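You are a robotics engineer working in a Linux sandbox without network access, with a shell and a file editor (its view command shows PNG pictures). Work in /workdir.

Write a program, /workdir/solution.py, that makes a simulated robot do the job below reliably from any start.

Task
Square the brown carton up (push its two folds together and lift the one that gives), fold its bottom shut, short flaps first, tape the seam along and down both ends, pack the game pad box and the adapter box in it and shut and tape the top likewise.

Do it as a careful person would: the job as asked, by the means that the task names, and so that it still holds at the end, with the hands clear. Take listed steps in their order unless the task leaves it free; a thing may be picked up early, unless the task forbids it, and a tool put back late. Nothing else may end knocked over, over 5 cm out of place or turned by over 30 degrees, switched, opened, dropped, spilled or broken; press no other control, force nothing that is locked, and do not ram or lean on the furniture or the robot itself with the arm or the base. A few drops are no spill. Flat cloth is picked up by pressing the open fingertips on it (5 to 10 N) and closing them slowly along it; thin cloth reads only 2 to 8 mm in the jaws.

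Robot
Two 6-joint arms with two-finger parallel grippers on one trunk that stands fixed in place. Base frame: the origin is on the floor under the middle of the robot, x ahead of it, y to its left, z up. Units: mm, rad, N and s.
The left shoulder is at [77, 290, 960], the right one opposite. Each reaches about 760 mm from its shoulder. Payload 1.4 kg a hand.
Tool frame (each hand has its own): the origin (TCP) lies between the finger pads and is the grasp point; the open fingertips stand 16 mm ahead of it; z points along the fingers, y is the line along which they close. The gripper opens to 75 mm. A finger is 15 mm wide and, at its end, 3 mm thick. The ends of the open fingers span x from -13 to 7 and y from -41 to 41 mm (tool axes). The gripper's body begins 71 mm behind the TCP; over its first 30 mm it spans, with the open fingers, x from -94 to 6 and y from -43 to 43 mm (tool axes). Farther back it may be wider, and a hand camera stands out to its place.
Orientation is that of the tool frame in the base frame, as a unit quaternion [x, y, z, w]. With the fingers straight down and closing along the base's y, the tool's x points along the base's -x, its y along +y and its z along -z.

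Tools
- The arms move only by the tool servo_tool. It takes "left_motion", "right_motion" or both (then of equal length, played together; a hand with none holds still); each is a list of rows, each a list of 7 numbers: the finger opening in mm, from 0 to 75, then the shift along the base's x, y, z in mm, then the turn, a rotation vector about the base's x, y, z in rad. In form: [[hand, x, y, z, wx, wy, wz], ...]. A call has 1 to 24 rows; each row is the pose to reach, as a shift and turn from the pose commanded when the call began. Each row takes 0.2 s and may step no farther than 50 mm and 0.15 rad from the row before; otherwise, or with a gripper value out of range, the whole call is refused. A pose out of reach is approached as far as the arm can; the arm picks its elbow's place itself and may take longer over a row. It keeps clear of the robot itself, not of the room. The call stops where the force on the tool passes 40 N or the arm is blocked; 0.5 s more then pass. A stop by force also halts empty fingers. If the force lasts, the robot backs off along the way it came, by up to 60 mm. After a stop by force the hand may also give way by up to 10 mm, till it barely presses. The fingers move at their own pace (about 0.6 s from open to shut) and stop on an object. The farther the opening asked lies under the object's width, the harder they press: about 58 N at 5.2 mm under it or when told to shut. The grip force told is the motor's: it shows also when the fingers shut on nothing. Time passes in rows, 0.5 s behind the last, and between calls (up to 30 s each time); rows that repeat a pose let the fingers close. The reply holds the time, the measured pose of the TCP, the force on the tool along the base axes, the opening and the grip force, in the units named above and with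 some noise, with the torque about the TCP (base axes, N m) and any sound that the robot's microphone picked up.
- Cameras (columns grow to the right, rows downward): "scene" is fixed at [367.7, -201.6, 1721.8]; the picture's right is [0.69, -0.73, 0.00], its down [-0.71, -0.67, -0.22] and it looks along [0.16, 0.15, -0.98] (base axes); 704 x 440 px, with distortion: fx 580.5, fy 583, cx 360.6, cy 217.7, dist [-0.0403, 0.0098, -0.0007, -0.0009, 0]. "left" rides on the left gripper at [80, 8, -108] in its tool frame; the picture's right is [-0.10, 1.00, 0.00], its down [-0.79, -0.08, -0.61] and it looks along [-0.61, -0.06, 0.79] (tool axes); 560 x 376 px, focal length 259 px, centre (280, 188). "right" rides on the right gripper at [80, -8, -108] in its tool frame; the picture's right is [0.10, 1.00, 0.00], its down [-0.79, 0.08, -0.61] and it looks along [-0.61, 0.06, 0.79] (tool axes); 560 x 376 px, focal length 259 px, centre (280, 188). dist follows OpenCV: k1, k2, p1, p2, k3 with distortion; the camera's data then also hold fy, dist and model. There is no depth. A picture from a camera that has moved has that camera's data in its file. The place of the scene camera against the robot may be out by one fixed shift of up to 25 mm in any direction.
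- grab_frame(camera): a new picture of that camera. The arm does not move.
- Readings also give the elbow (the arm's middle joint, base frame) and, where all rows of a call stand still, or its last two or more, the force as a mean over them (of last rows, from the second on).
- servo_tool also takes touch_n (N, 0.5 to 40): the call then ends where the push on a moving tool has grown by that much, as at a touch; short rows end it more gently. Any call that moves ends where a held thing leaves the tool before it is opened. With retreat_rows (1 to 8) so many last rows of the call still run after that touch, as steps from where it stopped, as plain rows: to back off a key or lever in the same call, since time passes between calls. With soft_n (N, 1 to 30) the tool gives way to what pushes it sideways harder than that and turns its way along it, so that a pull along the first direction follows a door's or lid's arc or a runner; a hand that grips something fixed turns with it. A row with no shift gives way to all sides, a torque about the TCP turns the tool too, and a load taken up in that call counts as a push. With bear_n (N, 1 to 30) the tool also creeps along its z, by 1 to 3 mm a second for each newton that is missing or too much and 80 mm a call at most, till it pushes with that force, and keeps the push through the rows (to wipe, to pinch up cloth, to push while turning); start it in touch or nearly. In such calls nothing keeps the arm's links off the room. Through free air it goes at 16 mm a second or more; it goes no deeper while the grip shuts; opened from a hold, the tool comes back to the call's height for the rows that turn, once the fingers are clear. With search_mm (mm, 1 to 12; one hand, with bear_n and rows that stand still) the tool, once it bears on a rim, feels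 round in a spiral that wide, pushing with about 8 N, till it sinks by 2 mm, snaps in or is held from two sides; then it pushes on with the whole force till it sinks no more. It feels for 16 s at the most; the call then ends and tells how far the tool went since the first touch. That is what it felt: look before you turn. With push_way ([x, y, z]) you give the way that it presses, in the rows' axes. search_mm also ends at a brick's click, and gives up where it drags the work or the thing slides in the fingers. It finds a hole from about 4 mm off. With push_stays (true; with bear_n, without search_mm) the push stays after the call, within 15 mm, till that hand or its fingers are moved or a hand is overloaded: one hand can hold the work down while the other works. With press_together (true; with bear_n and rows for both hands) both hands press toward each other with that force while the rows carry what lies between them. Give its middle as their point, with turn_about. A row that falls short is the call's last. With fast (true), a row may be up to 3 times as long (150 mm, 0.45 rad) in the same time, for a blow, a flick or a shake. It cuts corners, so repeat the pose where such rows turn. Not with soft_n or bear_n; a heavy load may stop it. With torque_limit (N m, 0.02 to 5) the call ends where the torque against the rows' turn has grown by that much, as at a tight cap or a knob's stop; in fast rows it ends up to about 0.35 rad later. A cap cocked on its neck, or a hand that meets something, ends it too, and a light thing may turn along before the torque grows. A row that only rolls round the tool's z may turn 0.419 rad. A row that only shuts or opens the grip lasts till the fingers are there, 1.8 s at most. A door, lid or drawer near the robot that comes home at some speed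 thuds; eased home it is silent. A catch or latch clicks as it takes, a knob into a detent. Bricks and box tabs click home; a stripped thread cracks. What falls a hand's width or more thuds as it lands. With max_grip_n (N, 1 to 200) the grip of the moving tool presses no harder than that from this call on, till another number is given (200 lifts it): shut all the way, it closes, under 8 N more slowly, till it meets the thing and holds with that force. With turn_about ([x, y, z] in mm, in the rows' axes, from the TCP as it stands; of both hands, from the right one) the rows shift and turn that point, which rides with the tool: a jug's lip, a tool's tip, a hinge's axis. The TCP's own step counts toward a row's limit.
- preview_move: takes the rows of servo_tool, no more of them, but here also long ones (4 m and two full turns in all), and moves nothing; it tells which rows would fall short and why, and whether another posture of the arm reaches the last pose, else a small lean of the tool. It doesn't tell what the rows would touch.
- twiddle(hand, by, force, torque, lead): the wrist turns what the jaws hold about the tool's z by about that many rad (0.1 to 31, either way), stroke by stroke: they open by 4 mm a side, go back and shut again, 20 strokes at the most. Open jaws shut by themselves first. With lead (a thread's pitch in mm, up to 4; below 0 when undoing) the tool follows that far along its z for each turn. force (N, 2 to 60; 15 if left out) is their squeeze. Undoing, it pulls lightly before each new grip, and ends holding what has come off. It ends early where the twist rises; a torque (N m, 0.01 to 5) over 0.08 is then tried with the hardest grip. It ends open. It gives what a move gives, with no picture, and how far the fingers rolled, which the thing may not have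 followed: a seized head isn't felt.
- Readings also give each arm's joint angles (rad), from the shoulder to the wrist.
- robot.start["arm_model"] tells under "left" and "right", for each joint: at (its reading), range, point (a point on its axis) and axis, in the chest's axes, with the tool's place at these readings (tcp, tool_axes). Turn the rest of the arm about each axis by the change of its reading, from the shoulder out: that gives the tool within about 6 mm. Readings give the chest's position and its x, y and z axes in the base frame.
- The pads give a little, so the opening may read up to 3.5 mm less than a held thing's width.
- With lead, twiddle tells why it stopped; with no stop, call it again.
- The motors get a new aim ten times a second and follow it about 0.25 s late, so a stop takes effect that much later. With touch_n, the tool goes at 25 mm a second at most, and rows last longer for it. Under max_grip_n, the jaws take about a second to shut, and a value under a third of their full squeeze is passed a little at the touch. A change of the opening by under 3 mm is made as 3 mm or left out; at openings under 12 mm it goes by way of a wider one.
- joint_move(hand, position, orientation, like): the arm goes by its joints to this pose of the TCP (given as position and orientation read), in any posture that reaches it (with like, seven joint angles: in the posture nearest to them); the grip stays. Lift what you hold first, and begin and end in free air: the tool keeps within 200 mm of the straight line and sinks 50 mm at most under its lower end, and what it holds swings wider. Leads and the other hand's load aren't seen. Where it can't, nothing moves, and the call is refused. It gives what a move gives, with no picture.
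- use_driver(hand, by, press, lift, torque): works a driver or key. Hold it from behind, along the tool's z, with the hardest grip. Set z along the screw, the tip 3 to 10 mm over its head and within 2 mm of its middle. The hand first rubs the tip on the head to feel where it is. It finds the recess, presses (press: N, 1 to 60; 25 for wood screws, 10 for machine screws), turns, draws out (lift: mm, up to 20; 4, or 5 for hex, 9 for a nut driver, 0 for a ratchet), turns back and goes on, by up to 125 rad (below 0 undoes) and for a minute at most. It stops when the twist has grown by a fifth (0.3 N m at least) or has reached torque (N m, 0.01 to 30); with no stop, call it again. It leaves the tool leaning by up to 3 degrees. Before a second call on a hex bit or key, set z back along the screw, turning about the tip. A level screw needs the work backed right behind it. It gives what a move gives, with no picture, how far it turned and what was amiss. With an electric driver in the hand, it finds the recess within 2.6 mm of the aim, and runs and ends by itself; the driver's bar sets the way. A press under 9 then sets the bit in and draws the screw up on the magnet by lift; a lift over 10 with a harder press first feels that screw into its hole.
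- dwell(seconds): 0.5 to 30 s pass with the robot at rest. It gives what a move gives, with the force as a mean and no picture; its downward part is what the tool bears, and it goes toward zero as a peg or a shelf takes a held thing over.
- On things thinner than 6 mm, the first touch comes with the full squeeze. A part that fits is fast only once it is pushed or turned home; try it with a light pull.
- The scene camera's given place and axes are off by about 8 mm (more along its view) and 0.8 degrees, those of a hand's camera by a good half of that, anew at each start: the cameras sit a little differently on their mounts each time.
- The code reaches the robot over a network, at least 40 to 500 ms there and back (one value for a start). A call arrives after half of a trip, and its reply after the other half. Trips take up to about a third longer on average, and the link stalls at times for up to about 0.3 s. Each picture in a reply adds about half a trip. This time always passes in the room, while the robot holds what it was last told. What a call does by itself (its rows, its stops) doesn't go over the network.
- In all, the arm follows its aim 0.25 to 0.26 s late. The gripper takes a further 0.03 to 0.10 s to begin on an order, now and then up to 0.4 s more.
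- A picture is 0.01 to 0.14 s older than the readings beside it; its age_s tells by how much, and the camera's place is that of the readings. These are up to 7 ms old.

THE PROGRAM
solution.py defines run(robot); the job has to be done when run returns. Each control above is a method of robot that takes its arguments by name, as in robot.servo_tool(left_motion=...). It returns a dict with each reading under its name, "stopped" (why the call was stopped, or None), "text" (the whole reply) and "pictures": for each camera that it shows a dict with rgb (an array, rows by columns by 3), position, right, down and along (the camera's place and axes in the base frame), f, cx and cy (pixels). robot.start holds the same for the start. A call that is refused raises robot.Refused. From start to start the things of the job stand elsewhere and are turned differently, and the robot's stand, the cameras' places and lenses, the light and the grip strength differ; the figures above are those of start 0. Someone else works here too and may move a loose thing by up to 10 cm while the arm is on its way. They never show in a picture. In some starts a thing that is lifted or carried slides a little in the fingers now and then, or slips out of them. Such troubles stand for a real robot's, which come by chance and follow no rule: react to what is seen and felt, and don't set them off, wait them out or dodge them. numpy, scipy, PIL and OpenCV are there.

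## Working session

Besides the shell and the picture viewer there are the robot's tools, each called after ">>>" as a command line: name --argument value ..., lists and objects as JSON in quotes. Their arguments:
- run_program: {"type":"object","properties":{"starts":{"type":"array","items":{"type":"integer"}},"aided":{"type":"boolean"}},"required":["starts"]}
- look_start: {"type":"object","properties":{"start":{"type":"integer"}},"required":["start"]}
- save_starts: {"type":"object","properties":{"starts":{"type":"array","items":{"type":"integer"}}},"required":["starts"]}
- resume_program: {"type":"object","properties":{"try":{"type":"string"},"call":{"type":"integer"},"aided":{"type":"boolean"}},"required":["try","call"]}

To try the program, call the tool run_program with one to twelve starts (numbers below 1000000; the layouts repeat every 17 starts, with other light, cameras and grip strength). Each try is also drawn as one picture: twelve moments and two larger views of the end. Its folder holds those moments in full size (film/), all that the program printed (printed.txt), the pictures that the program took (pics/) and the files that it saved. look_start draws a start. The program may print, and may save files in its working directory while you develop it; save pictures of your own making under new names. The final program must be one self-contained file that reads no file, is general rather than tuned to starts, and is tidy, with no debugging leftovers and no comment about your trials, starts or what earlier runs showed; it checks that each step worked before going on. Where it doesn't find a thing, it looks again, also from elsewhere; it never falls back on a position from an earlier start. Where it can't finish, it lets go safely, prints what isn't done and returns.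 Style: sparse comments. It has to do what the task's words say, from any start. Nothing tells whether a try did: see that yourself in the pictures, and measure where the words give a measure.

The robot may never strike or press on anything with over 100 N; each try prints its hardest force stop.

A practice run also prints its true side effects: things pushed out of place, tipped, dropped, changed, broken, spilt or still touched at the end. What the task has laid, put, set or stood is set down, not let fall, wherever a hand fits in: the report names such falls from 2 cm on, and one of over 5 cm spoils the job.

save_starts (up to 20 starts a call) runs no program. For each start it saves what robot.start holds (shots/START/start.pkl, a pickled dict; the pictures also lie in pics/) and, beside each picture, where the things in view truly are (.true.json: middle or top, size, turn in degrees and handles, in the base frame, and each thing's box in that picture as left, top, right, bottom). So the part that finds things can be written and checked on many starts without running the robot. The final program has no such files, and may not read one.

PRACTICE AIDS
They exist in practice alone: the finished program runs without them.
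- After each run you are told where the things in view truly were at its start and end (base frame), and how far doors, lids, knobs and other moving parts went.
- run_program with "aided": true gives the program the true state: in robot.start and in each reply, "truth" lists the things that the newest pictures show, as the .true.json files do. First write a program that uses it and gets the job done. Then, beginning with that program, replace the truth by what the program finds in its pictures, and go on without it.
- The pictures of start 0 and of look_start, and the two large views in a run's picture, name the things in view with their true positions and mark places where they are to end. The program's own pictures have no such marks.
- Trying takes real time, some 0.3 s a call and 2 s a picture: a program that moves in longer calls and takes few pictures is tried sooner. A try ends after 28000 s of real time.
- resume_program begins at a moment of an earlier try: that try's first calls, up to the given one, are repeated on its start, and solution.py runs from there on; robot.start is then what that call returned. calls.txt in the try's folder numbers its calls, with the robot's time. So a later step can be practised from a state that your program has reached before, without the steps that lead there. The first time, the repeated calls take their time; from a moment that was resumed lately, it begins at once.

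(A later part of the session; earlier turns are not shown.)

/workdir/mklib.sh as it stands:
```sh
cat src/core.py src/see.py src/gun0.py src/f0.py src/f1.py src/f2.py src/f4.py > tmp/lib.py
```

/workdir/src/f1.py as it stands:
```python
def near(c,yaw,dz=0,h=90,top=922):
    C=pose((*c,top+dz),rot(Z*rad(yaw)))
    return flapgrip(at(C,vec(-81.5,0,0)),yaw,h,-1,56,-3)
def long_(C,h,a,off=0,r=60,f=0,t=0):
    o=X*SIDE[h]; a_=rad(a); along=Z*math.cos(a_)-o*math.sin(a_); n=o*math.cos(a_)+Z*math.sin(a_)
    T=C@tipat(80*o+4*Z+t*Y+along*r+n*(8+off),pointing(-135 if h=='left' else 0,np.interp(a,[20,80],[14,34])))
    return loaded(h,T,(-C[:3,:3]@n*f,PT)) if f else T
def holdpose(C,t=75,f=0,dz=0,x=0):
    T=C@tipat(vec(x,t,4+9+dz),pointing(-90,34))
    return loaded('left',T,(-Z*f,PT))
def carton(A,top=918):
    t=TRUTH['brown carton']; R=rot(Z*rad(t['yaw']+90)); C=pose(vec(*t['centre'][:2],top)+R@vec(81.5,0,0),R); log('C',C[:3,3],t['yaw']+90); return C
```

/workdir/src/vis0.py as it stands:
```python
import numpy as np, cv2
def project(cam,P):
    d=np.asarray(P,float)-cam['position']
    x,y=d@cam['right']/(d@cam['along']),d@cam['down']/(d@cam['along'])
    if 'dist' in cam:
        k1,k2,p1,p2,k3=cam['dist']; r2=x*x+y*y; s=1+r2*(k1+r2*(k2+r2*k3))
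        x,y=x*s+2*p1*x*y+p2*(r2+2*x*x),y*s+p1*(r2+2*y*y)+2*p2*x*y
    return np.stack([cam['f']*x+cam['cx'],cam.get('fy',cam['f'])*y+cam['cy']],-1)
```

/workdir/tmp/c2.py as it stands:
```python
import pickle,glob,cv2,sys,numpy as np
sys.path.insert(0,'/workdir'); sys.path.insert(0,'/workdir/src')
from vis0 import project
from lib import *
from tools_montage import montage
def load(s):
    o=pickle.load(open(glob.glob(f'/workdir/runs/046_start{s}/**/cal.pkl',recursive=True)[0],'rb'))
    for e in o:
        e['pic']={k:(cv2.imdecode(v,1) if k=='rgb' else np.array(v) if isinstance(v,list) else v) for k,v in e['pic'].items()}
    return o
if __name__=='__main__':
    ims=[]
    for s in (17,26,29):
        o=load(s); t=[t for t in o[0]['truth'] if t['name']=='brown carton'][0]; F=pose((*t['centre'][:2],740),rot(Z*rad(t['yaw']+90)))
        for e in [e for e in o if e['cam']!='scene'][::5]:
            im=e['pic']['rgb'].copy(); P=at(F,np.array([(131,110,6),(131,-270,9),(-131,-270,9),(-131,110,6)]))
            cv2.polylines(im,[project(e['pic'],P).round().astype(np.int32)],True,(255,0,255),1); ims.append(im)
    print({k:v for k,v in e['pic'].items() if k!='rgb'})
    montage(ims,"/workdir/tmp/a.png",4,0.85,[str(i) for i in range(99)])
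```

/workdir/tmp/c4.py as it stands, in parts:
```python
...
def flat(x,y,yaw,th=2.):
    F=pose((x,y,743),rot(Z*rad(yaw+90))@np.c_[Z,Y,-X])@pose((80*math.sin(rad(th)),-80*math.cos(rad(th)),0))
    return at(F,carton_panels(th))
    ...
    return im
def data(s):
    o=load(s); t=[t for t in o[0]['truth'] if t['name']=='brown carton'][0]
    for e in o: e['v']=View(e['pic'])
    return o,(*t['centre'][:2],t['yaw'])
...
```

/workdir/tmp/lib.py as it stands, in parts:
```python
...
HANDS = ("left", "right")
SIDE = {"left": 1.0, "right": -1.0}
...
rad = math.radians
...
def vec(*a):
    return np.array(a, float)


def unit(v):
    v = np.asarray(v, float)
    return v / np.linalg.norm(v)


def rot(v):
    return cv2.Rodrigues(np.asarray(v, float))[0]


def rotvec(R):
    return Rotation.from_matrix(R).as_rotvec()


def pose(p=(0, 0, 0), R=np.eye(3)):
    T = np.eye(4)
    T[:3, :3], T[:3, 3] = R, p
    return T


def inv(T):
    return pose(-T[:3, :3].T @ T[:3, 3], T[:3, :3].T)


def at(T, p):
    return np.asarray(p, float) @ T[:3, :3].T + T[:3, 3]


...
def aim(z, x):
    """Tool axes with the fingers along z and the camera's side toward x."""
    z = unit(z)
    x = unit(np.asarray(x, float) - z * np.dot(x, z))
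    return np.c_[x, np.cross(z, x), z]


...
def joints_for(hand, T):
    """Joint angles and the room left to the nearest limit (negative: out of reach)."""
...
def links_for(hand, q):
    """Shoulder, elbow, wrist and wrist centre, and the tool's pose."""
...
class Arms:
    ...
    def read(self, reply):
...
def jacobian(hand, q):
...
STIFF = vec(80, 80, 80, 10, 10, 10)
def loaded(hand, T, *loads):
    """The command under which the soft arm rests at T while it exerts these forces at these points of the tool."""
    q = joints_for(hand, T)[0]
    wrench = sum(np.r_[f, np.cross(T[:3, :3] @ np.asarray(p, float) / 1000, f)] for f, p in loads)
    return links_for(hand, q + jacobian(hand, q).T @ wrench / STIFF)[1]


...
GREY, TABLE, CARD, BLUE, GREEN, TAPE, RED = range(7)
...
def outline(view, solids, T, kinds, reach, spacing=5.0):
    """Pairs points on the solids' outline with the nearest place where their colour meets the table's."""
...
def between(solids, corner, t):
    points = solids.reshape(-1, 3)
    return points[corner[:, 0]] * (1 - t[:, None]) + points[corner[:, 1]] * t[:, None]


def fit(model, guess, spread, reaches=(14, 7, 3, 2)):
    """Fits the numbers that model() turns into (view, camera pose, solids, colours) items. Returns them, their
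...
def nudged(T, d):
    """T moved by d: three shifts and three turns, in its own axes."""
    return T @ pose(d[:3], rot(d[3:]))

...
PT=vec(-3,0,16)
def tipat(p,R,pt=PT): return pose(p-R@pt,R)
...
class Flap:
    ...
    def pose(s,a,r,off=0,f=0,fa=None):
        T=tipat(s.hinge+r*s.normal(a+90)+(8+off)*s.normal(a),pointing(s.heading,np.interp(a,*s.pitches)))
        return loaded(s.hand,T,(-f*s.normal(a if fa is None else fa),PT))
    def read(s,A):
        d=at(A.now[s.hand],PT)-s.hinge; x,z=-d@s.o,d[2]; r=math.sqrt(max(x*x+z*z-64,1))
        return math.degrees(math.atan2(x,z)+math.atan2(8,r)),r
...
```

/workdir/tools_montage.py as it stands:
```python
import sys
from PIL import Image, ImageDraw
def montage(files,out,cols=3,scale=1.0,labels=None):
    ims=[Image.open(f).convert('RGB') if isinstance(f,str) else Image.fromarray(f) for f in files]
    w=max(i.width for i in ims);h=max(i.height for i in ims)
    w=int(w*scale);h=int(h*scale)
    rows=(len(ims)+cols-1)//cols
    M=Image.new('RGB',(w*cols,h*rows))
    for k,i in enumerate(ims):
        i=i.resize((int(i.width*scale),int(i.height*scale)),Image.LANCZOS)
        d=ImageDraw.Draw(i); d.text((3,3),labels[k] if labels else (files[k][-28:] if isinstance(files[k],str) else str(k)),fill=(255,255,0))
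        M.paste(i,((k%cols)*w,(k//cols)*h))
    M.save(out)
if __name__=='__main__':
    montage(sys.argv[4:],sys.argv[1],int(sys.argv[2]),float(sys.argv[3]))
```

>>> run_program --starts '[29,32]' --aided true

```text
start 29: the program ran to its end; ended at 163 s after 113 calls; force stops 0; side effects: none; picture: runs/047_start29/film.png
truly, at the start (base frame, mm): brown carton middle [410.0, -13.0, 742.0], turned -101.0 degrees; game pad box middle [417.0, 156.0, 760.0], turned -94.0 degrees; brown carton inside top [366.0, -5.0, 823.0], turned -101.0 degrees; adapter box middle [393.0, 307.0, 765.0], turned -97.0 degrees; brown carton front bottom flap middle [320.0, 4.0, 742.0], turned to 0.0 degrees (shut 90.0, open 0.0); brown carton left bottom flap middle [329.0, 33.0, 748.0], turned to 0.0 degrees (shut 90.0, open 0.0); brown carton back bottom flap middle [290.0, -153.0, 751.0], turned to 0.0 degrees (shut 90.0, open 0.0); brown carton left wall middle [415.0, 16.0, 748.0], turned to 2.0 degrees (shut 90.0, open 0.0); brown carton back wall middle [380.0, -170.0, 751.0], turned to 178.0 degrees (shut 90.0, open 0.0); brown carton left top flap middle [501.0, 0.0, 748.0], turned to 0.0 degrees (shut 90.0, open 0.0); brown carton front top flap middle [500.0, -30.0, 742.0], turned to 0.0 degrees (shut 90.0, open 0.0); brown carton back top flap middle [470.0, -187.0, 751.0], turned to 0.0 degrees (shut 90.0, open 0.0)
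truly, at the end (base frame, mm): game pad box middle [417.0, 156.0, 760.0], turned -94.0 degrees; brown carton inside top [366.0, -5.0, 823.0], turned -101.0 degrees; adapter box middle [393.0, 307.0, 765.0], turned -97.0 degrees; red tape gun middle [383.0, -457.0, 769.0], turned 15.0 degrees; brown carton right bottom flap middle [288.0, -184.0, 745.0], turned to -0.0 degrees (shut 90.0, open 0.0); brown carton back bottom flap middle [290.0, -153.0, 751.0], turned to 0.0 degrees (shut 90.0, open 0.0); brown carton left bottom flap middle [329.0, 33.0, 748.0], turned to 0.0 degrees (shut 90.0, open 0.0); brown carton right wall middle [374.0, -200.0, 745.0], turned to 2.0 degrees (shut 90.0, open 0.0); brown carton back wall middle [380.0, -170.0, 751.0], turned to 178.0 degrees (shut 90.0, open 0.0); brown carton front bottom flap middle [320.0, 4.0, 742.0], turned to 0.0 degrees (shut 90.0, open 0.0); brown carton left wall middle [415.0, 16.0, 748.0], turned to 2.0 degrees (shut 90.0, open 0.0); brown carton right top flap middle [460.0, -216.0, 745.0], turned to -0.0 degrees (shut 90.0, open 0.0); brown carton back top flap middle [470.0, -187.0, 751.0], turned to 0.0 degrees (shut 90.0, open 0.0)
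truly, parts that move: brown carton front bottom flap turns from 90 (shut) to 0 (open) degrees: 0 at the start, 0 to 0 on the way, 0 at the end; brown carton left bottom flap turns from 90 (shut) to 0 (open) degrees: 0 at the start, 0 to 0 on the way, 0 at the end; brown carton back bottom flap turns from 90 (shut) to 0 (open) degrees: 0 at the start, 0 to 0 on the way, 0 at the end; brown carton left wall turns from 90 (shut) to 0 (open) degrees: 2 at the start, 2 to 2 on the way, 2 at the end; brown carton back wall turns from 90 (shut) to 0 (open) degrees: 178 at the start, 178 to 178 on the way, 178 at the end; brown carton left top flap turns from 90 (shut) to 0 (open) degrees: 0 at the start, 0 to 0 on the way, 0 at the end; brown carton front top flap turns from 90 (shut) to 0 (open) degrees: 0 at the start, 0 to 0 on the way, 0 at the end; brown carton back top flap turns from 90 (shut) to 0 (open) degrees: 0 at the start, 0 to 0 on the way, 0 at the end

start 32: the program ran to its end; ended at 165 s after 113 calls; force stops 0; side effects: none; picture: runs/047_start32/film.png
truly, at the start (base frame, mm): brown carton middle [440.0, -85.0, 742.0], turned -90.0 degrees; game pad box middle [450.0, 125.0, 760.0], turned -90.0 degrees; brown carton inside top [395.0, -85.0, 823.0], turned -90.0 degrees; adapter box middle [450.0, 220.0, 765.0], turned -90.0 degrees; brown carton left bottom flap middle [353.0, -55.0, 748.0], turned to 0.0 degrees (shut 90.0, open 0.0); brown carton front bottom flap middle [349.0, -85.0, 742.0], turned to 0.0 degrees (shut 90.0, open 0.0); brown carton back bottom flap middle [349.0, -245.0, 751.0], turned to 0.0 degrees (shut 90.0, open 0.0); brown carton left wall middle [440.0, -55.0, 748.0], turned to 2.0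 degrees (shut 90.0, open 0.0); brown carton back wall middle [440.0, -245.0, 751.0], turned to 178.0 degrees (shut 90.0, open 0.0); brown carton left top flap middle [527.0, -55.0, 748.0], turned to 0.0 degrees (shut 90.0, open 0.0); brown carton front top flap middle [531.0, -85.0, 742.0], turned to 0.0 degrees (shut 90.0, open 0.0); brown carton back top flap middle [531.0, -245.0, 751.0], turned to 0.0 degrees (shut 90.0, open 0.0)
truly, at the end (base frame, mm): game pad box middle [450.0, 125.0, 760.0], turned -90.0 degrees; brown carton inside top [395.0, -85.0, 823.0], turned -90.0 degrees; adapter box middle [450.0, 220.0, 765.0], turned -90.0 degrees; brown carton right bottom flap middle [353.0, -275.0, 745.0], turned to -0.0 degrees (shut 90.0, open 0.0); brown carton back bottom flap middle [349.0, -245.0, 751.0], turned to 0.0 degrees (shut 90.0, open 0.0); brown carton back wall middle [440.0, -245.0, 751.0], turned to 178.0 degrees (shut 90.0, open 0.0); red tape gun middle [460.0, -494.0, 769.0], turned 0.0 degrees; brown carton front bottom flap middle [349.0, -85.0, 742.0], turned to 0.0 degrees (shut 90.0, open 0.0); brown carton back top flap middle [531.0, -245.0, 751.0], turned to 0.0 degrees (shut 90.0, open 0.0); brown carton left bottom flap middle [353.0, -55.0, 748.0], turned to 0.0 degrees (shut 90.0, open 0.0)
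truly, parts that move: brown carton left bottom flap turns from 90 (shut) to 0 (open) degrees: 0 at the start, 0 to 0 on the way, 0 at the end; brown carton front bottom flap turns from 90 (shut) to 0 (open) degrees: 0 at the start, 0 to 0 on the way, 0 at the end; brown carton back bottom flap turns from 90 (shut) to 0 (open) degrees: 0 at the start, 0 to 0 on the way, 0 at the end; brown carton left wall turns from 90 (shut) to 0 (open) degrees: 2 at the start, 2 to 2 on the way, 2 at the end; brown carton back wall turns from 90 (shut) to 0 (open) degrees: 178 at the start, 178 to 178 on the way, 178 at the end; brown carton left top flap turns from 90 (shut) to 0 (open) degrees: 0 at the start, 0 to 0 on the way, 0 at the end; brown carton front top flap turns from 90 (shut) to 0 (open) degrees: 0 at the start, 0 to 0 on the way, 0 at the end; brown carton back top flap turns from 90 (shut) to 0 (open) degrees: 0 at the start, 0 to 0 on the way, 0 at the end
```

```bash
cd /workdir/tmp; sed -i "s/def load(s):/def load(s,run=46):/; s#runs/046_start{s}#runs/{run:03d}_start{s}#" c2.py; sed -i "s/def data(s):/def data(s,run=46):/; s/o=load(s); t=/o=load(s,run); t=/" c4.py; cat > c7.py <<'E'
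from c4 import *
out={}
for s,runs in ((29,(46,47)),(32,(46,47)),(17,(46,)),(20,(46,)),(26,(46,)),(28,(46,))):
  for run in runs:
    o,c=data(s,run); S=flat(*c)
    for e in o:
        v=e['v']; h=e['cam']
        if h=='scene': continue
        x,u,n=fit(lambda d:[(v,nudged(v.read,d),S,(CARD,))],np.zeros(6),[12]*3+[.06]*3,(45,30,20,14,7,3,2)); T=nudged(v.read,x)
        p=outline(v,S,T,(CARD,),2)
        if p is None: continue
        E=T@inv(v.read); tip=at(e['now'][h],PT)
        if run==47: print(s,h,n,'tip',at(E,tip)-tip,'rot',np.degrees(rotvec(E[:3,:3])),'u %.0f'%u[:3].max(),'q',np.degrees(e['q'][h]).round().astype(int))
        out.setdefault((s,h),[]).append(dict(run=run,q=e['q'][h],now=e['now'][h],cmd=e['cmd'][h],read=v.read,f=v.f,c=v.centre,P=between(S,*p[:2]),n=p[2],seen=p[3],T=T))
pickle.dump(out,open('corr.pkl','wb'))
E
python3 c7.py | head -38
cat > c8.py <<'E'
from lib import *
import pickle
np.set_printoptions(precision=1,suppress=True,linewidth=200)
D=pickle.load(open('corr.pkl','rb'))
def tau(h,q):
    P,T=links_for(h,q); J=jacobian(h,q); f=-10*Z; return J.T@np.r_[f,np.cross(T[:3,:3]@vec(-.03,0,-.1),f)]
def res(e,T,k=1):
    p=(e['P']-T[:3,3])@T[:3,:3]; return ((p[:,:2]/p[:,2:]*e['f']*k+e['c']-e['seen'])*e['n']).sum(1)
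def E(h,e,dq): return links_for(h,e['q']+dq)[1]@inv(links_for(h,e['q'])[1])
M={'free':None,
 'dq':(6,lambda h,e,p:E(h,e,p[:6]*.05)),
 'dq+flex':(11,lambda h,e,p:E(h,e,p[:6]*.05+np.r_[0,p[6:11]]*e['tau']*.02)),
 'dq+play':(9,lambda h,e,p:E(h,e,p[:6]*.05+np.r_[0,0,0,p[6:9]]*np.tanh(e['tau']*vec(1,1,1,20,20,200))*.01)),
 'dq+base':(12,lambda h,e,p:pose(p[6:9]*3,rot(p[9:12]*.005))@E(h,e,p[:6]*.05)),
 'dq+gain':(12,lambda h,e,p:E(h,e,p[:6]*.05+p[6:12]*.02*(e['q']-vec(.6,.7,1.3,.8,1.5,0)))),
 'dq+tool':(12,lambda h,e,p:E(h,e,p[:6]*.05)@nudged(e['now'],p[6:12]*vec(5,5,5,.05,.05,.05))@inv(e['now'])),
}
if __name__=='__main__':
 for (s,h),es in D.items():
    if len(es)<15: continue
    for e in es: e['tau']=tau(h,e['q'])
    for name,m in M.items():
        if m is None: print(s,h,'free %.2f'%np.mean(np.abs(np.concatenate([res(e,e['T']) for e in es])))); continue
        n,f=m
        F=lambda p:np.r_[np.concatenate([res(e,nudged(f(h,e,p[7:])@e['read'],p[:6]*vec(5,5,5,.008,.008,.008)),1+.005*p[6]) for e in es]),p]
        r=least_squares(F,np.zeros(n+7),loss='soft_l1'); p=r.x
        print('   ',name,'%.2f'%np.mean(abs(r.fun[:-len(p)])),'mount',p[:3]*5,p[3:7],'dq',np.degrees(p[7:13]*.05),p[13:])
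E
python3 c8.py
```

```text
29 left [195] tip [ 3.2 11.2  1.7] rot [ 0.7 -1.3  1.1] u 4 q [  41   21   94   49   78 -108]
29 left [121] tip [ 1.5 14.1  0.8] rot [ 0.5 -0.4  1.3] u 3 q [ 37  10 129  11  71 -93]
29 left [166] tip [ 3.5 10.6  1.6] rot [ 0.8 -1.4  0.8] u 3 q [ 45  54  45  77  77 -90]
29 left [139] tip [-0.1  8.  -5.1] rot [ 1.6 -1.1  0.1] u 4 q [ 28  39  73  76  51 -86]
29 left [177] tip [ 1.3 14.   1.7] rot [-0.5  0.1  1.4] u 6 q [ 55 -18 142  11  95 -80]
29 left [126] tip [-5.5  7.  -1.1] rot [-0.5 -0.4  1. ] u 7 q [ 61  -9 165 -39 107 -69]
29 left [152] tip [-7.8 11.   0.8] rot [-1.2 -0.9  0.8] u 5 q [ 72  18 131 -11 130 -52]
29 left [152] tip [-4.5  3.6  2.1] rot [-0.5 -1.6  1.6] u 7 q [ 73  23  88  63 106 -31]
29 left [147] tip [-7.4  5.1  3.6] rot [-1.7 -1.7  0.6] u 6 q [ 76  61  49  77 133 -25]
29 left [126] tip [-10.3   9.1  -1.3] rot [ 0.9 -0.4  1. ] u 4 q [ 23  14 120  27  41 -11]
29 left [145] tip [-7.5  2.7  0.1] rot [ 0.6 -0.9  0.8] u 4 q [21 24 90 57 60  3]
29 left [150] tip [-11.3   2.9   0.9] rot [-0.8 -1.5  1.4] u 3 q [ 42   1 142  -3  85  36]
29 left [201] tip [-9.   1.4  0.8] rot [-0.5 -1.6  1.8] u 4 q [ 50   3 105  46  81  39]
29 left [175] tip [-9.9  0.3  5. ] rot [ 0.4 -0.8  1.5] u 4 q [ 16  17 143 -19  40  66]
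29 left [111] tip [-12.7  -6.4  -2.5] rot [-1.3 -2.7  0.4] u 3 q [ 70  46  63  64 125  74]
29 left [123] tip [-12.3  -6.7   2.9] rot [-1.  -2.2  1. ] u 3 q [ 63  21 116  12 119  83]
29 left [159] tip [ -1.5 -10.2   3. ] rot [ 1.1 -1.8  1.6] u 5 q [42 46 45 76 83 94]
29 left [175] tip [-1.4 -9.2  4.9] rot [ 0.8 -2.2  1.8] u 4 q [ 45  29  86  50  94 106]
29 right [150] tip [ 0.6 15.8 -4.6] rot [ 0.7 -6.2  0.3] u 3 q [   6   12  106   65   62 -108]
29 right [123] tip [ 2.9 14.8  4.6] rot [-0.6 -5.8  0.4] u 3 q [  -3   -8  132   35   55 -101]
29 right [98] tip [-1.1 17.  10. ] rot [ 0.5 -6.1 -0.4] u 7 q [  6 -15 160  -1  53 -98]
29 right [139] tip [ 0.6 25.4 -2.3] rot [ 3.2 -3.9  0.6] u 7 q [ 38  10 109  44  90 -83]
29 right [185] tip [ 7.9 17.6 -7.5] rot [ 0.7 -5.8  0.8] u 3 q [ 10  34  80  64  68 -51]
29 right [164] tip [  8.2  14.8 -12.2] rot [ 2.3 -4.8  0.7] u 3 q [ 24  52  50  78  85 -25]
29 right [122] tip [-0.2 19.2  6.2] rot [4.3 0.1 0.5] u 6 q [ 63   6 135  27 124 -19]
29 right [76] tip [ 5.6 -1.5 -7.6] rot [-2.3 -5.2  0.5] u 7 q [-18  14 108  65  54 -15]
29 right [146] tip [14.1 11.6  4.5] rot [ 1.  -4.9  0.6] u 4 q [ 16 -23 131  46  85  -8]
29 right [100] tip [ 6.7 -1.   2.4] rot [-2.4 -3.9  0.1] u 4 q [-17   2 140  27  43   8]
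29 right [140] tip [ 6.5 17.7 -5.8] rot [ 4.2 -1.3  0.9] u 6 q [ 57  34  77  70 115  20]
29 right [84] tip [ 7.  10.5 15.3] rot [ 2.7 -3.3  0.7] u 8 q [ 40 -12 150  -2  96  53]
29 right [167] tip [3.2 2.8 3.9] rot [-2.3 -4.3 -0.1] u 5 q [-14   2 165 -17  38  57]
29 right [161] tip [14.   9.5 -3.7] rot [ 2.3 -2.8  0.3] u 7 q [32 10 91 70 94 73]
29 right [85] tip [4.8 8.2 2.8] rot [ 2.5 -3.   0.2] u 9 q [ 45  15 112  29 116  97]
29 right [146] tip [  1.    0.1 -11.7] rot [ 1.8 -4.7  0.7] u 4 q [19 37 68 73 76 97]
29 right [150] tip [ 5.3  3.8 12.2] rot [ 0.6 -4.1  0.4] u 8 q [ 10 -48 162  19  70 100]
29 right [125] tip [ 3.2  1.5 -7. ] rot [ 0.8 -4.2  0.9] u 6 q [ 10   9 120  45  73 108]
32 left [140] tip [-7.8 -7.5  4.2] rot [-3.7 -0.8 -1. ] u 6 q [  55   47   50   63   91 -109]
32 left [140] tip [-10.1  -2.8   8.2] rot [-3.2 -2.6 -1.6] u 5 q [  33   12  118    2   63 -104]
29 left free 0.34
    dq 0.88 mount [ -2.8  -4.6 -12.8] [-1.7 -0.8 -0.5  0.6] dq [ 0.5  0.2  0.6 -1.2  1.6  1.5] []
    dq+flex 0.72 mount [ -1.9  -5.1 -11.3] [-1.1 -1.4  0.3  1.3] dq [ 0.6 -2.1  1.7 -1.6  1.6  1.9] [ 0.3 -0.1  0.5  0.8 -0.9]
    dq+play 0.83 mount [ -3.5  -4.6 -12.5] [-1.4 -0.3 -1.1  1. ] dq [ 0.5 -0.1  0.7 -1.3  1.5  1.1] [ 0.2  0.3 -0.1]
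    dq+base 0.78 mount [ -2.   -3.8 -13.8] [-1.5 -1.2 -0.3  1.1] dq [ 0.3  1.1  0.1 -1.1  1.5  1.7] [ 3.4 -1.6 -0.3 -1.2 -2.9 -0.7]
    dq+gain 0.70 mount [ -2.9  -4.1 -13.8] [-1.7 -0.9 -0.1  0.9] dq [ 0.7 -0.4  1.9 -2.   1.6  1.6] [-0.5 -0.6 -0.9 -0.7 -0.2  0.1]
    dq+tool 0.88 mount [ 6.4 -8.8  0.5] [-0.1  1.3  0.1  0.6] dq [ 0.5  0.2  0.5 -1.2  1.6 14.6] [ 1.2  0.1 -2.9  0.4 -0.2  4.7]
29 right free 0.33
    dq 2.30 mount [-9.6  0.9  2.6] [ -1.7   7.2 -13.    0.9] dq [ 1.   0.4  1.4 -5.2 -0.5  7.1] []
    dq+flex 1.47 mount [-7.5  2.3  8.4] [-0.3  3.7 -6.2 -1.4] dq [ 1.1 -4.9  4.  -6.8 -0.4  3.5] [ 0.7  0.1 -0.2  1.6  2.5]
    dq+play 2.14 mount [-1.6  0.6  3.4] [-1.8  1.  -4.6 -0.6] dq [ 1.2  0.6  1.3 -5.3 -0.4  2.4] [-0.5  0.2  0.7]
    dq+base 0.89 mount [-1.6 -0.4  9. ] [-0.8 -0.4 -0.2  1.3] dq [-0.6  0.9 -1.1 -4.2 -0.1 -1.6] [-6.6  4.  -0.2  1.   0.2 -0.5]
    dq+gain 1.36 mount [-12.4   4.9   8. ] [ -0.6   7.2 -11.3  -2. ] dq [ 1.1 -1.9  5.3 -7.6 -0.4  6.3] [ 0.3  0.4 -0.6  0.1 -0.4  0. ]
    dq+tool 2.26 mount [ -0.9 -26.7 -19.5] [-2.   0.7  1.3  0.4] dq [ 1.   0.2  1.5 -5.3 -0.5 40.4] [ -6.6  -0.1   0.3   0.6  -0.2 -14.1]
32 left free 0.30
    dq 1.41 mount [ 0.7  2.3 -8.9] [-0.3 -0.3  2.8  1.1] dq [-0.1  0.5 -0.1 -2.1 -2.9  0.6] []
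    dq+flex 0.92 mount [ 3.5  0.3 -8.2] [-0.6 -1.3  3.3  2.1] dq [-0.1 -1.8  1.4 -2.8 -2.8  0.9] [ 0.3 -0.  -0.3  0.7  3. ]
    dq+play 1.39 mount [ 1.   2.  -9.2] [-0.3 -0.3  2.6  1.7] dq [-0.1  0.4 -0.1 -2.2 -2.8  0.5] [0.2 0.1 0.2]
    dq+base 0.72 mount [ 1.6  1.1 -2.8] [-0.2 -0.2  1.9  0.1] dq [-0.8  1.2 -0.4 -3.  -2.7 -0.6] [-3.4  0.1  1.3  0.  -0.5  0.6]
    dq+gain 0.88 mount [ 4.1  0.4 -6.5] [-0.6 -1.9  4.5  1.9] dq [-0.1 -1.1  2.3 -3.5 -2.7  1.5] [ 0.1  0.  -0.6 -0.3 -0.5 -0. ]
    dq+tool 1.37 mount [ 27.8 -20.7  -6.8] [-0.6  0.1  0.1  1.3] dq [-0.1  0.4  0.1 -2.3 -2.8 52. ] [-0.3  1.1 -3.1 -0.2 -0.1 18.3]
32 right free 0.29
    dq 0.94 mount [43.1 12.1 -1.5] [ -1.2 -26.1  33.5   0.2] dq [ -0.4   0.4   0.   -0.3  -0.7 -18.6] []
    dq+flex 0.80 mount [ 5.4  4.1 -5.7] [-0.8 -1.7  2.2  0.5] dq [-0.3 -1.1  0.5 -0.5 -0.6 -0.4] [ 0.2  0.   0.6  0.2 -2.4]
    dq+play 0.87 mount [42.7 10.1 -2.8] [ -1.3 -25.   31.8   0.8] dq [ -0.4   0.4  -0.1  -0.2  -0.6 -17.6] [ 0.3  0.  -0. ]
    dq+base 0.78 mount [  3.1   5.7 -11. ] [-1.5 -0.4  0.6  0.4] dq [-0.2  1.5 -0.2 -0.1 -0.7  0.9] [ 5.7  0.5 -1.3  0.4 -3.4  0.6]
    dq+gain 0.72 mount [  2.4   5.7 -10.7] [-1.7 -0.1  0.5 -0.2] dq [-0.5  0.5  0.8 -1.1 -0.6  0.8] [-0.8 -1.  -0.8 -0.5  0.3 -0. ]
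    dq+tool 0.92 mount [ 5.8 -7.  22.3] [ 0.7  0.4 79.2  0.2] dq [ -0.4   0.5   0.   -0.3  -0.7 -28.6] [-0.1  4.7 -6.7  7.7  0.9  0.2]
```

```bash
cd /workdir/tmp; cat > c9.py <<'E'
from c8 import *
def split(h,e,a,b):
    Ra=E(h,e,a)@e['now']; pb=E(h,e,b)@e['now']; return pose(pb[:3,3],Ra[:3,:3])@inv(e['now'])
sh=lambda p:pose(p*10)
Q0=vec(.6,.7,1.3,.8,1.5,0)
def links(h,e,p):
    P=links_for(h,e['q'])[0]; d=P[0]*0
    for i in range(3): d=d+unit(P[i+1]-P[i])*p[i]*5
    return pose(d+unit((P[0]-vec(60,300*SIDE[h],960)))*p[3]*5)
M={'dq+shift':(9,lambda h,e,p:sh(p[6:9])@E(h,e,p[:6]*.05)),
 'split':(12,lambda h,e,p:split(h,e,p[:6]*.05,p[6:12]*.03)),
 'split+shift':(15,lambda h,e,p:sh(p[12:15])@split(h,e,p[:6]*.05,p[6:12]*.03)),
 'shift+flex':(14,lambda h,e,p:sh(p[6:9])@E(h,e,p[:6]*.05+np.r_[0,p[9:14]]*e['tau']*.02)),
 'shift+gain':(15,lambda h,e,p:sh(p[6:9])@E(h,e,p[:6]*.05+p[9:15]*.02*(e['q']-Q0))),
 'shift+links':(13,lambda h,e,p:sh(p[6:9])@links(h,e,p[9:13])@E(h,e,p[:6]*.05)),
 'shift+play':(14,lambda h,e,p:sh(p[6:9])@E(h,e,p[:6]*.05+np.r_[0,0,0,p[9:12]]*np.tanh(e['tau']*vec(1,1,1,20,20,200))*.01)),
 'shift+lag':(15,lambda h,e,p:sh(p[6:9])@E(h,e,p[:6]*.05+p[9:15]*e['lag'])),
}
for (s,h),es in D.items():
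    if len(es)<15: continue
    for e in es: e['tau']=tau(h,e['q']); e['lag']=joints_for(h,e['cmd'])[0]-joints_for(h,e['now'])[0]
    print(s,h)
    for name,(n,f) in M.items():
        F=lambda p:np.r_[np.concatenate([res(e,nudged(f(h,e,p[7:])@e['read'],p[:6]*vec(5,5,5,.008,.008,.008)),1+.005*p[6]) for e in es]),p*3]
        r=least_squares(F,np.zeros(n+7),loss='soft_l1',max_nfev=15); p=r.x
        print('   ',name,'%.2f'%np.mean(abs(r.fun[:-len(p)])),'mount',p[:3]*5,p[3:7],'dq',np.degrees(p[7:13]*.05),p[13:],flush=True)
e=D[29,'right']; print('model vs read',np.array([np.r_[at(inv(x['now']),links_for('right',x['q'])[1][:3,3])] for x in e]).std(0))
E
time python3 c9.py
```

```text
29 left
    dq+shift 0.84 mount [ -2.4  -4.8 -12. ] [-1.6 -1.  -0.2  0.4] dq [ 0.4  0.3  0.5 -1.3  1.6  1.5] [-0.2  0.   0.1]
    split 0.79 mount [ -3.   -3.3 -11.8] [-1.3 -1.2 -0.2  0.3] dq [ 0.3 -0.2 -0.2 -0.2  1.7  1.4] [ 0.3  0.1  0.3 -0.5  0.8  0.2]
    split+shift 0.77 mount [ -3.3  -3.3 -11.9] [-1.3 -1.2 -0.2  0.3] dq [ 0.5 -0.2 -0.2 -0.2  1.8  1.6] [ 0.5  0.2  0.4 -0.6  0.7  0.1  0.2  0.1  0.2]
    shift+flex 0.72 mount [ -2.4  -4.6 -11.5] [-1.1 -1.1 -0.2  1. ] dq [ 0.5 -2.5  1.8 -1.5  1.6  1.7] [ 0.1 -0.1 -0.2  0.3 -0.1  0.5  0.7 -0.6]
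    shift+gain 0.70 mount [ -3.   -4.1 -13.7] [-1.7 -0.9 -0.2  0.8] dq [ 0.7 -0.3  1.8 -2.   1.6  1.6] [-0.  -0.   0.  -0.5 -0.6 -0.9 -0.7 -0.2  0.1]
    shift+links 0.71 mount [ -2.5  -3.  -14.6] [-1.6 -1.  -0.3  0.6] dq [ 0.5  0.3  0.3 -1.4  1.6  1.6] [ 0.3 -0.3 -0.4 -0.6 -0.9 -0.5 -0.2]
    shift+play 0.75 mount [ -2.5  -5.2 -12. ] [-1.3 -1.  -0.3  1.2] dq [ 0.3  0.4  0.7 -1.7  1.6  1.4] [-0.3 -0.   0.4  0.3  0.4 -0.2  0.   0. ]
    shift+lag 0.66 mount [ -1.8  -4.5 -12. ] [-1.5 -1.  -0.6  0.5] dq [ 0.4  0.1  0.5 -1.3  1.6  1.4] [-0.2  0.1 -0.1 -1.1  0.2  0.1  0.2 -0.4 -0.2]
29 right
    dq+shift 0.91 mount [-2.  -0.6  9.6] [-0.8 -0.3 -0.2  0.9] dq [-0.8  0.6 -1.  -4.2 -0.1 -1.6] [-2.   0.8 -0.2]
    split 1.70 mount [-0.6  4.   3. ] [-0.6 -0.5 -0.8  1.4] dq [-0.3 -1.6 -1.6 -1.6 -0.1 -1. ] [ 0.8  0.5  0.5 -1.8 -0.3  0.7]
    split+shift 0.86 mount [-2.2  0.9  9.5] [-0.5 -0.4 -0.2  0.6] dq [-0.8 -1.6 -1.6 -1.6 -0.2 -1.7] [-0.3  0.6 -0.6 -2.2  0.1 -0.5 -1.9  0.8 -0.1]
    shift+flex 0.65 mount [-2.2  0.8 10.8] [-0.  -0.2 -0.2  0.5] dq [-0.5 -2.9  0.9 -4.6 -0.2 -1.4] [-1.6  0.7 -0.6  0.4 -0.1  0.4  0.8  0.3]
    shift+gain 0.63 mount [-2.4  1.5  9.2] [-0.5 -0.2 -0.1  0.1] dq [-0.7 -1.1  1.5 -5.  -0.2 -1.5] [-1.6  0.8 -0.5 -0.2 -0.1 -0.8 -0.6 -0.3 -0.1]
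    shift+links 0.67 mount [-2.2  3.   8.2] [-0.4 -0.2 -0.2 -0.1] dq [-0.6  0.2 -0.5 -4.8 -0.2 -1.5] [-1.5  0.9 -0.4 -1.1 -0.8 -0.2 -0.2]
    shift+play 0.87 mount [-2.3 -1.2  9.8] [-0.6 -0.2 -0.2  1.6] dq [-0.7  0.4 -0.8 -4.3 -0.2 -1.5] [-2.   0.7 -0.1  0.1  0.3  0.1  0.   0. ]
    shift+lag 0.74 mount [-2.2 -1.1 11. ] [-0.8 -0.2 -0.4  0.8] dq [-0.7  0.3 -0.8 -4.3 -0.2 -1.5] [-2.1  0.6 -0.3 -1.4  0.2  0.1 -0.2 -0.7 -0.5]
32 left
    dq+shift 0.72 mount [ 0.7  1.  -2.8] [-0.3  0.3  1.2  0. ] dq [-1.   1.1 -0.4 -3.  -2.6 -1. ] [-1.3  0.   0.4]
    split 1.34 mount [ 8.   1.4 -9.8] [0.  1.6 0.1 1.6] dq [-0.2 -0.6 -0.6 -0.6 -2.5 -1.1] [-0.1  0.2 -0.  -1.1 -2.1  7.4]
    split+shift 0.71 mount [ 1.   0.9 -2.8] [-0.2  0.9  0.7  0.1] dq [-0.8 -0.8 -0.8 -0.8 -2.5 -1.2] [-0.6  0.6 -0.3 -1.7 -1.7  0.3 -1.3  0.1  0.3]
    shift+flex 0.64 mount [ 0.7  0.5 -3.3] [-0.1  0.4  1.1  1.1] dq [-0.9 -0.6  0.4 -3.  -2.6 -1.1] [-1.1 -0.1  0.2  0.1  0.   0.   0.7  0.3]
    shift+gain 0.62 mount [ 0.5  1.1 -3.9] [-0.3  0.4  1.4  0.8] dq [-0.8 -0.1  0.9 -3.3 -2.6 -0.9] [-1.1 -0.1  0.  -0.3 -0.3 -0.5 -0.3 -0.4 -0. ]
    shift+links 0.64 mount [ 0.6  2.8 -5.3] [-0.4  0.4  1.2  0.1] dq [-0.9  0.5 -0.  -3.  -2.7 -1.1] [-0.8 -0.4 -0.1 -0.5 -0.9  0.1  0.1]
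    shift+play 0.69 mount [ 0.8  0.6 -2.5] [-0.2  0.3  1.2  0.2] dq [-0.9  1.  -0.3 -3.1 -2.6 -1. ] [-1.3  0.1  0.5  0.1  0.2  0.1  0.   0. ]
    shift+lag 0.58 mount [ 0.7  0.5 -2.9] [-0.4  0.3  1.4  0.5] dq [-0.8  1.  -0.4 -2.9 -2.6 -0.9] [-1.2  0.1  0.3 -0.8  0.1  0.  -0.1 -0.4  0.1]
32 right
    dq+shift 0.85 mount [  2.6   5.  -10.3] [-1.5 -0.1  0.   0.2] dq [-0.1  0.7  0.4 -0.5 -0.7  1.1] [0.4 0.  0.1]
    split 0.95 mount [ 2.9  5.7 -6.6] [-0.9 -0.1  0.3  0.1] dq [-0.3 -0.  -0.  -0.  -0.6  0.8] [-0.2  0.4 -0.1  0.  -0.4 -0.1]
    split+shift 0.79 mount [ 3.4  6.3 -9.6] [-1.2 -0.   0.   0.1] dq [-0.2  0.1  0.1  0.1 -0.7  1.1] [-0.   0.5 -0.   0.3 -0.4 -0.1  0.5 -0.  -0. ]
    shift+flex 0.64 mount [ 2.5  6.3 -8.7] [-1.1 -0.   0.1 -0.2] dq [-0.1 -2.3  1.4 -0.6 -0.7  1.1] [ 0.6 -0.  -0.4  0.4  0.1  0.1  0.  -0. ]
    shift+gain 0.63 mount [  2.2   7.1 -10.8] [-1.5  0.   0.2 -0.5] dq [-0.2 -0.4  1.3 -0.6 -0.7  1.1] [ 0.4 -0.1 -0.6 -0.4 -0.3 -0.6 -0.3  0.4 -0. ]
    shift+links 0.60 mount [  2.1   7.3 -10.9] [-1.3  0.2  0.1 -0.1] dq [-0.1  0.2 -0.2 -0.1 -0.7  1.1] [ 0.9  0.1 -0.9 -0.7 -1.2 -0.7 -0.4]
    shift+play 0.82 mount [ 2.8  3.6 -9.7] [-1.5 -0.1  0.   0.3] dq [-0.3  0.7  0.3 -0.5 -0.7  1. ] [0.3 0.1 0.2 0.2 0.1 0.1 0.  0. ]
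    shift+lag 0.76 mount [ 2.2  5.1 -9.2] [-1.5 -0.   0.2 -0.1] dq [-0.1  0.5  0.8 -0.9 -0.7  1.2] [ 0.4 -0.1  0.2 -0.8 -0.2 -0.2  0.1  0.1 -0.3]
model vs read [0.3 0.3 0.3]
real	0m48.576s
user	1m25.564s
sys	0m0.133s
```

```bash
cd /workdir/tmp; cat > c10.py <<'E'
from c8 import *
def weight(h,q):
    P,T=links_for(h,q); out=unit(P[0]-vec(60,300*SIDE[h],960)); hand=at(T,vec(-35,0,-105))
    m=vec(12.2,8.4,4.5,9.5); c=np.array([(P[0]+P[1])/2,(P[1]+P[2])/2,(P[2]+P[3])/2,hand])
    t=[sum(m[k]*(c[k]-P[j])@out for k in range(j,4))/1000 for j in range(3)]
    J=jacobian(h,q); f=-9.5*Z; w=J.T@np.r_[f,np.cross(hand-T[:3,3],f)/1000]
    return np.r_[0,t,w[4:]]
keys=list(D)
for (s,h),es in D.items():
    for e in es:
        e['tau']=weight(h,e['q']); e['lag']=joints_for(h,e['cmd'])[0]-joints_for(h,e['now'])[0]; e['U']=inv(links_for(h,e['q'])[1])@e['read']
        k=np.arange(0,len(e['P']),3); e['P'],e['n'],e['seen']=e['P'][k],e['n'][k],e['seen'][k]
print('lag deg',np.degrees(np.array([e['lag'] for es in D.values() for e in es])).std(0)*10,'tau',np.array([e['tau'] for es in D.values() for e in es]).std(0)*10)
def common(e,c):
    return c[:6]*vec(0,.003,.003,.01,.01,.01)*e['tau']+c[6:12]*.005*np.tanh(e['tau']/vec(1,.3,.1,.05,.05,.02))-c[12:18]*.005*np.tanh(e['lag']/.003)*np.exp(-(e['tau']/.15)**2)
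def arm(k,p,c):
    h=k[1]; r=np.concatenate([res(e,nudged(pose(p[12:15]*10)@links_for(h,e['q']+p[6:12]*.05+common(e,c))[1]@e['U'],p[:6]*vec(6,6,6,.008,.008,.008)),1+.005*c[18]) for e in D[k]])
    return np.r_[r,p*1.5]
for use in ([],[1,2,3,4],[1,2,3,4,12],[1,2,3,4,5,8,9,10,11,12,15,16,17,18]):
    P={k:np.zeros(15) for k in keys}; c=np.zeros(19)
    for it in range(5):
        n=len(use); H=np.eye(n)*.3; g=c[use]*.3; keep={}; tot=[]
        for k in keys:
            r=arm(k,P[k],c); A=np.array([arm(k,P[k]+d,c)-r for d in 1e-3*np.eye(15)]).T/1e-3
            B=np.array([arm(k,P[k],c+1e-3*np.eye(19)[j])-r for j in use]).reshape(n,len(r)).T/1e-3
            w=1/np.sqrt(1+(r/.7)**2); w[-15:]=1; Ai=np.linalg.inv(A.T*w@A); AB=A.T*w@B; Ar=A.T@(w*r)
            H+=B.T*w@B-AB.T@Ai@AB; g=g+B.T@(w*r)-AB.T@Ai@Ar; keep[k]=(Ai,AB,Ar); tot+=list(abs(r[:-15]))
        d=-np.linalg.solve(H,g) if n else np.zeros(0); c[use]+=d
        for k,(Ai,AB,Ar) in keep.items(): P[k]-=Ai@(Ar+AB@d)
    print('%.3f'%np.mean(tot),np.round(c*10,0))
for k,p in P.items(): print(k,'mount',p[:3]*6,np.degrees(p[3:6]*.008),'dq',np.degrees(p[6:12]*.05),'shift',p[12:]*10)
E
time python3 c10.py
```

```text
lag deg [1.5 3.7 4.5 3.5 2.4 2.4] tau [ 0.  24.3  3.9  3.6  1.8  0.3]
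0.740 [0. 0. 0. 0. 0. 0. 0. 0. 0. 0. 0. 0. 0. 0. 0. 0. 0. 0. 0.]
0.662 [ 0.  8.  2.  7. 13.  0.  0.  0.  0.  0.  0.  0.  0.  0.  0.  0.  0.  0.  0.]
0.618 [ 0.  7.  2.  6. 11.  0.  0.  0.  0.  0.  0.  0.  5.  0.  0.  0.  0.  0.  0.]
0.595 [ 0.  7.  2.  5.  7. -4.  0.  0. 16.  2.  3.  3.  5.  0.  0.  0.  3.  1. 12.]
(29, 'left') mount [ -2.7  -4.2 -12.7] [-0.6 -0.4 -0.3] dq [ 0.5 -1.8  0.8 -1.4  1.6  1.4] shift [ 0.2 -1.2 -3. ]
(29, 'right') mount [-2.3  0.  10.4] [-0.1 -0.1 -0.1] dq [-0.6 -1.4 -0.4 -4.6 -0.2 -1.4] shift [-18.2   6.7  -4.2]
(32, 'left') mount [-0.1  0.9 -3.5] [-0.   0.4  0.4] dq [-0.7 -1.5 -0.2 -2.8 -2.6 -1.1] shift [-10.1  -0.3  -3.1]
(32, 'right') mount [ 2.2  4.5 -9.9] [-0.6  0.   0.1] dq [-0.2 -1.3  0.6 -0.5 -0.7  1. ] shift [ 5.9 -0.  -1.1]
(17, 'left') mount [-2.3 -2.3 -2.2] [0.  0.2 0.3] dq [-1.1 -1.9  0.1  0.9 -1.1 -3.6] shift [  1.1  -9.4 -10.6]
(17, 'right') mount [-1.6 -0.1 -2.1] [-0.2 -0.3 -0.2] dq [-0.5 -1.4  0.3 -4.7 -1.3  0.8] shift [-13.9   1.2   1.9]
(20, 'left') mount [ -0.2   6.5 -11. ] [0.1 0.6 0.6] dq [-0.4 -2.1  0.6  2.2  1.8 -2.3] shift [  6.5 -12.3 -11.3]
(20, 'right') mount [-5.4  0.7 -7. ] [-0.   0.2  0.3] dq [ 0.5 -1.5  1.3  0.5 -0.6  0. ] shift [13.3 -4.4 -2.4]
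(26, 'left') mount [-5.   0.2 -4.4] [-0.6  0.1 -0. ] dq [ 0.2 -1.6  0.9 -0.9  0.5  4.9] shift [3.  1.1 0.2]
(26, 'right') mount [ 2.7 -0.6  0.3] [ 0.  -0.1 -0.1] dq [ 0.5 -1.9  0.1 -1.8 -0.1  2. ] shift [-0.9 -3.3 -3.9]
(28, 'left') mount [-0.9 -3.5  2.4] [-0.4 -0.1  0. ] dq [ 0.1 -2.2  1.1  3.4 -0.3 -0.5] shift [20.9 -1.3 -4.2]
(28, 'right') mount [ 3.7 -0.3 -7.5] [ 0.  -0.1 -0.2] dq [-0.5 -1.6  1.2  0.3  0.1 -3.5] shift [10.7  4.9 -2.8]
real	0m7.519s
user	0m7.607s
sys	0m0.060s
```

```bash
cd /workdir
cd tmp; cat > c11.py <<'E'
exec(open('c10.py').read().split("print('lag deg'")[0])
for k in keys:
    es=D[k]; L=np.array([e['lag'] for e in es])[1:]*STIFF; dq=np.diff([e['q'] for e in es],axis=0); T=np.array([e['tau'] for e in es])[1:]
    o=[]
    for j in range(6):
        ok=abs(dq[:,j])>0.08; A=np.c_[np.sign(dq[:,j]),T[:,j]][ok]; c=np.linalg.lstsq(A,L[ok,j],rcond=None)[0]; o.append('%5.2f %5.2f (%.2f)'%(*c,(A@c-L[ok,j]).std()))
    print(k,' | '.join(o))
E
python3 c11.py
```

```text
(29, 'left')  0.13  0.00 (0.14) |  0.34  0.01 (0.35) |  0.28 -0.04 (0.45) |  0.04  0.05 (0.05) |  0.03 -0.01 (0.03) |  0.04 -0.07 (0.03)
(29, 'right')  0.11  0.00 (0.13) |  0.21  0.01 (0.29) |  0.22 -0.00 (0.35) |  0.02  0.08 (0.07) |  0.01 -0.05 (0.02) |  0.02 -0.08 (0.03)
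(32, 'left')  0.08  0.00 (0.13) |  0.45  0.01 (0.24) |  0.37 -0.02 (0.37) |  0.03  0.01 (0.05) |  0.03 -0.04 (0.03) |  0.04  0.16 (0.02)
(32, 'right')  0.13  0.00 (0.15) |  0.30  0.01 (0.28) |  0.30 -0.02 (0.33) |  0.02  0.02 (0.03) |  0.04 -0.02 (0.02) |  0.03  0.26 (0.03)
(17, 'left') -0.04  0.00 (0.14) |  0.35  0.01 (0.17) |  0.21 -0.05 (0.36) | -0.00 -0.07 (0.06) |  0.04 -0.01 (0.01) |  0.02  0.33 (0.01)
(17, 'right') -0.07  0.00 (0.10) |  0.29  0.00 (0.52) | -0.01 -0.04 (0.56) | -0.05  0.01 (0.01) |  0.04  0.01 (0.02) |  0.03 -1.92 (0.03)
(20, 'left')  0.06  0.00 (0.14) |  0.22 -0.01 (0.31) | -0.18  0.07 (0.95) |  0.03 -0.07 (0.08) |  0.06  0.07 (0.03) |  0.02  0.29 (0.02)
(20, 'right')  0.20  0.00 (0.15) |  0.40  0.03 (0.06) |  0.13  0.02 (0.61) |  0.01 -0.05 (0.04) |  0.04  0.05 (0.02) |  0.04 -3.12 (0.02)
(26, 'left')  0.33  0.00 (0.00) |  0.41 -0.01 (0.12) |  0.14 -0.02 (0.14) | -0.02 -0.01 (0.02) |  0.02 -0.10 (0.01) |  0.03 -1.15 (0.03)
(26, 'right')  0.17  0.00 (0.16) |  0.35  0.03 (0.27) |  0.29 -0.03 (0.27) |  0.03  0.11 (0.03) |  0.04  0.00 (0.02) |  0.03 -0.24 (0.03)
(28, 'left')  0.02  0.00 (0.05) |  0.45 -0.02 (0.36) |  0.14  0.07 (0.57) | -0.00 -0.01 (0.06) |  0.03  0.10 (0.01) |  0.04 -1.01 (0.03)
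(28, 'right')  0.26  0.00 (0.24) |  0.31  0.01 (0.19) |  0.02 -0.03 (0.23) | -0.04 -0.30 (0.03) |  0.06  0.07 (0.02) |  0.03  0.96 (0.02)
```

```bash
cd /workdir; cat > src/f4.py <<'E'
def vee(h,B,pivot,skew,w=60,out=0,f=0,dz=-21):
    """B: the carton's middle. The open fingertips lie on both sides of one upright edge."""
    s=SIDE[h]; corner=vec(83*s,113*s,dz); b=unit(vec(s,s,0))
    d=rot(Z*rad(skew*s))@-b; y=np.cross(Z,d); y=y*np.sign(y@vec(s,-s,0))
    mid=corner-w/2*vec(y[0],-y[1],0)*1+0
    z=d*math.cos(rad(pivot))-Z*math.sin(rad(pivot))
    T=B@tipat(mid+b*out,aim(z,np.cross(np.cross(z,-Z),z)))
    return loaded(h,T,(-B[:3,:3]@unit(corner*vec(1,1,0))*f+0.5*Z,PT)) if f else T
def rolled(c,kap,th):
    return pose(c,rot(Z*rad(kap))@rot(Y*rad(th))@rot(Z*rad(36.3)))@pose((0,0,21))
E
sh mklib.sh; cd tmp; cat > s4.py <<'E'
from lib import *
np.set_printoptions(precision=0,suppress=True,linewidth=200)
B=rolled(vec(400,-90,850),0,0)
print([at(inv(B),at(vee(h,B,20,15),vec(-3,y,16))) for h in HANDS for y in (-30,30)])
def marg(h,T):
    low=min(at(T,vec(*p))[2] for p in ((-94,43,-71),(-94,-43,-71),(105,0,-108),(-86,0,-160)))
    return min(joints_for(h,T)[1],(low-745)/100,0.5)
for cy in (-60,):
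  for sl,sr in ((0,0),(10,10),(20,10),(10,20),(20,20),(0,20),(20,0)):
    o=[]
    for th,z,kaps in ((0,850,(10,)),(0,850,(20,)),(0,850,(27,)),(0,900,0),(30,920,0),(60,930,0),(90,930,0),(120,930,0),(150,900,0),(180,815,0)):
        best=[]
        for kap in kaps or range(-20,30,10):
            B=rolled(vec(410,cy,z),kap,th)
            r=[max((marg(h,vee(h,B,p,sk))-abs(p)*.002,p) for p in range(-45,50,10)) for h,sk in zip(HANDS,(sl,sr))]
            best.append((round(min(r)[0],2),kap,r[0][1],r[1][1]))
        o.append('%d:%.2f k%d %d %d'%(th,*max(best)))
    print(cy,sl,sr,' | '.join(o))
E
python3 s4.py
```

```text
[array([ 31., 113., -21.]), array([ 83.,  83., -21.]), array([ -53., -113.,  -21.]), array([-83., -61., -21.])]
-60 0 0 0:0.41 k10 25 45 | 0:0.25 k20 25 45 | 0:0.11 k27 35 45 | 0:0.43 k0 35 35 | 30:0.10 k0 15 15 | 60:-0.41 k10 15 -5 | 90:-0.26 k-20 -45 -5 | 120:0.27 k-20 -35 -15 | 150:0.37 k-20 -35 -25 | 180:0.28 k-20 -35 -35
-60 10 10 0:0.43 k10 25 35 | 0:0.42 k20 35 35 | 0:0.34 k27 35 45 | 0:0.43 k10 15 35 | 30:0.31 k10 35 15 | 60:0.19 k10 5 -5 | 90:0.22 k10 5 -45 | 120:0.43 k-10 -35 -25 | 150:0.43 k-20 -35 -25 | 180:0.41 k-20 -45 -45
-60 20 10 0:0.43 k10 25 35 | 0:0.42 k20 35 35 | 0:0.34 k27 45 45 | 0:0.43 k10 25 35 | 30:0.43 k0 35 25 | 60:0.28 k0 -5 5 | 90:0.42 k0 -25 -35 | 120:0.43 k10 -15 -35 | 150:0.43 k0 -25 -25 | 180:0.41 k-10 -45 -45
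-60 10 20 0:0.44 k10 25 25 | 0:0.43 k20 35 35 | 0:0.43 k27 35 35 | 0:0.45 k0 25 25 | 30:0.43 k10 35 25 | 60:0.30 k20 15 -5 | 90:0.22 k10 5 -35 | 120:0.43 k-10 -35 -15 | 150:0.43 k-20 -35 -25 | 180:0.41 k-20 -45 -45
-60 20 20 0:0.44 k10 25 25 | 0:0.43 k20 35 35 | 0:0.41 k27 45 35 | 0:0.45 k0 15 25 | 30:0.45 k10 5 25 | 60:0.39 k10 -5 5 | 90:0.45 k0 -25 -5 | 120:0.45 k0 -25 -25 | 150:0.43 k-10 -35 -25 | 180:0.41 k-10 -45 -45
-60 0 20 0:0.44 k10 25 25 | 0:0.43 k20 25 35 | 0:0.43 k27 35 35 | 0:0.44 k10 25 25 | 30:0.34 k10 35 25 | 60:0.16 k20 15 -5 | 90:-0.26 k-20 -45 -5 | 120:0.27 k-20 -35 -15 | 150:0.39 k-20 -35 -25 | 180:0.38 k-20 -35 -45
-60 20 0 0:0.41 k10 25 45 | 0:0.25 k20 35 45 | 0:0.11 k27 45 45 | 0:0.43 k0 15 35 | 30:0.38 k-10 25 35 | 60:0.21 k-10 -15 15 | 90:0.30 k0 -25 -35 | 120:0.43 k0 -25 -35 | 150:0.43 k0 -25 -35 | 180:0.41 k-10 -45 -45
```

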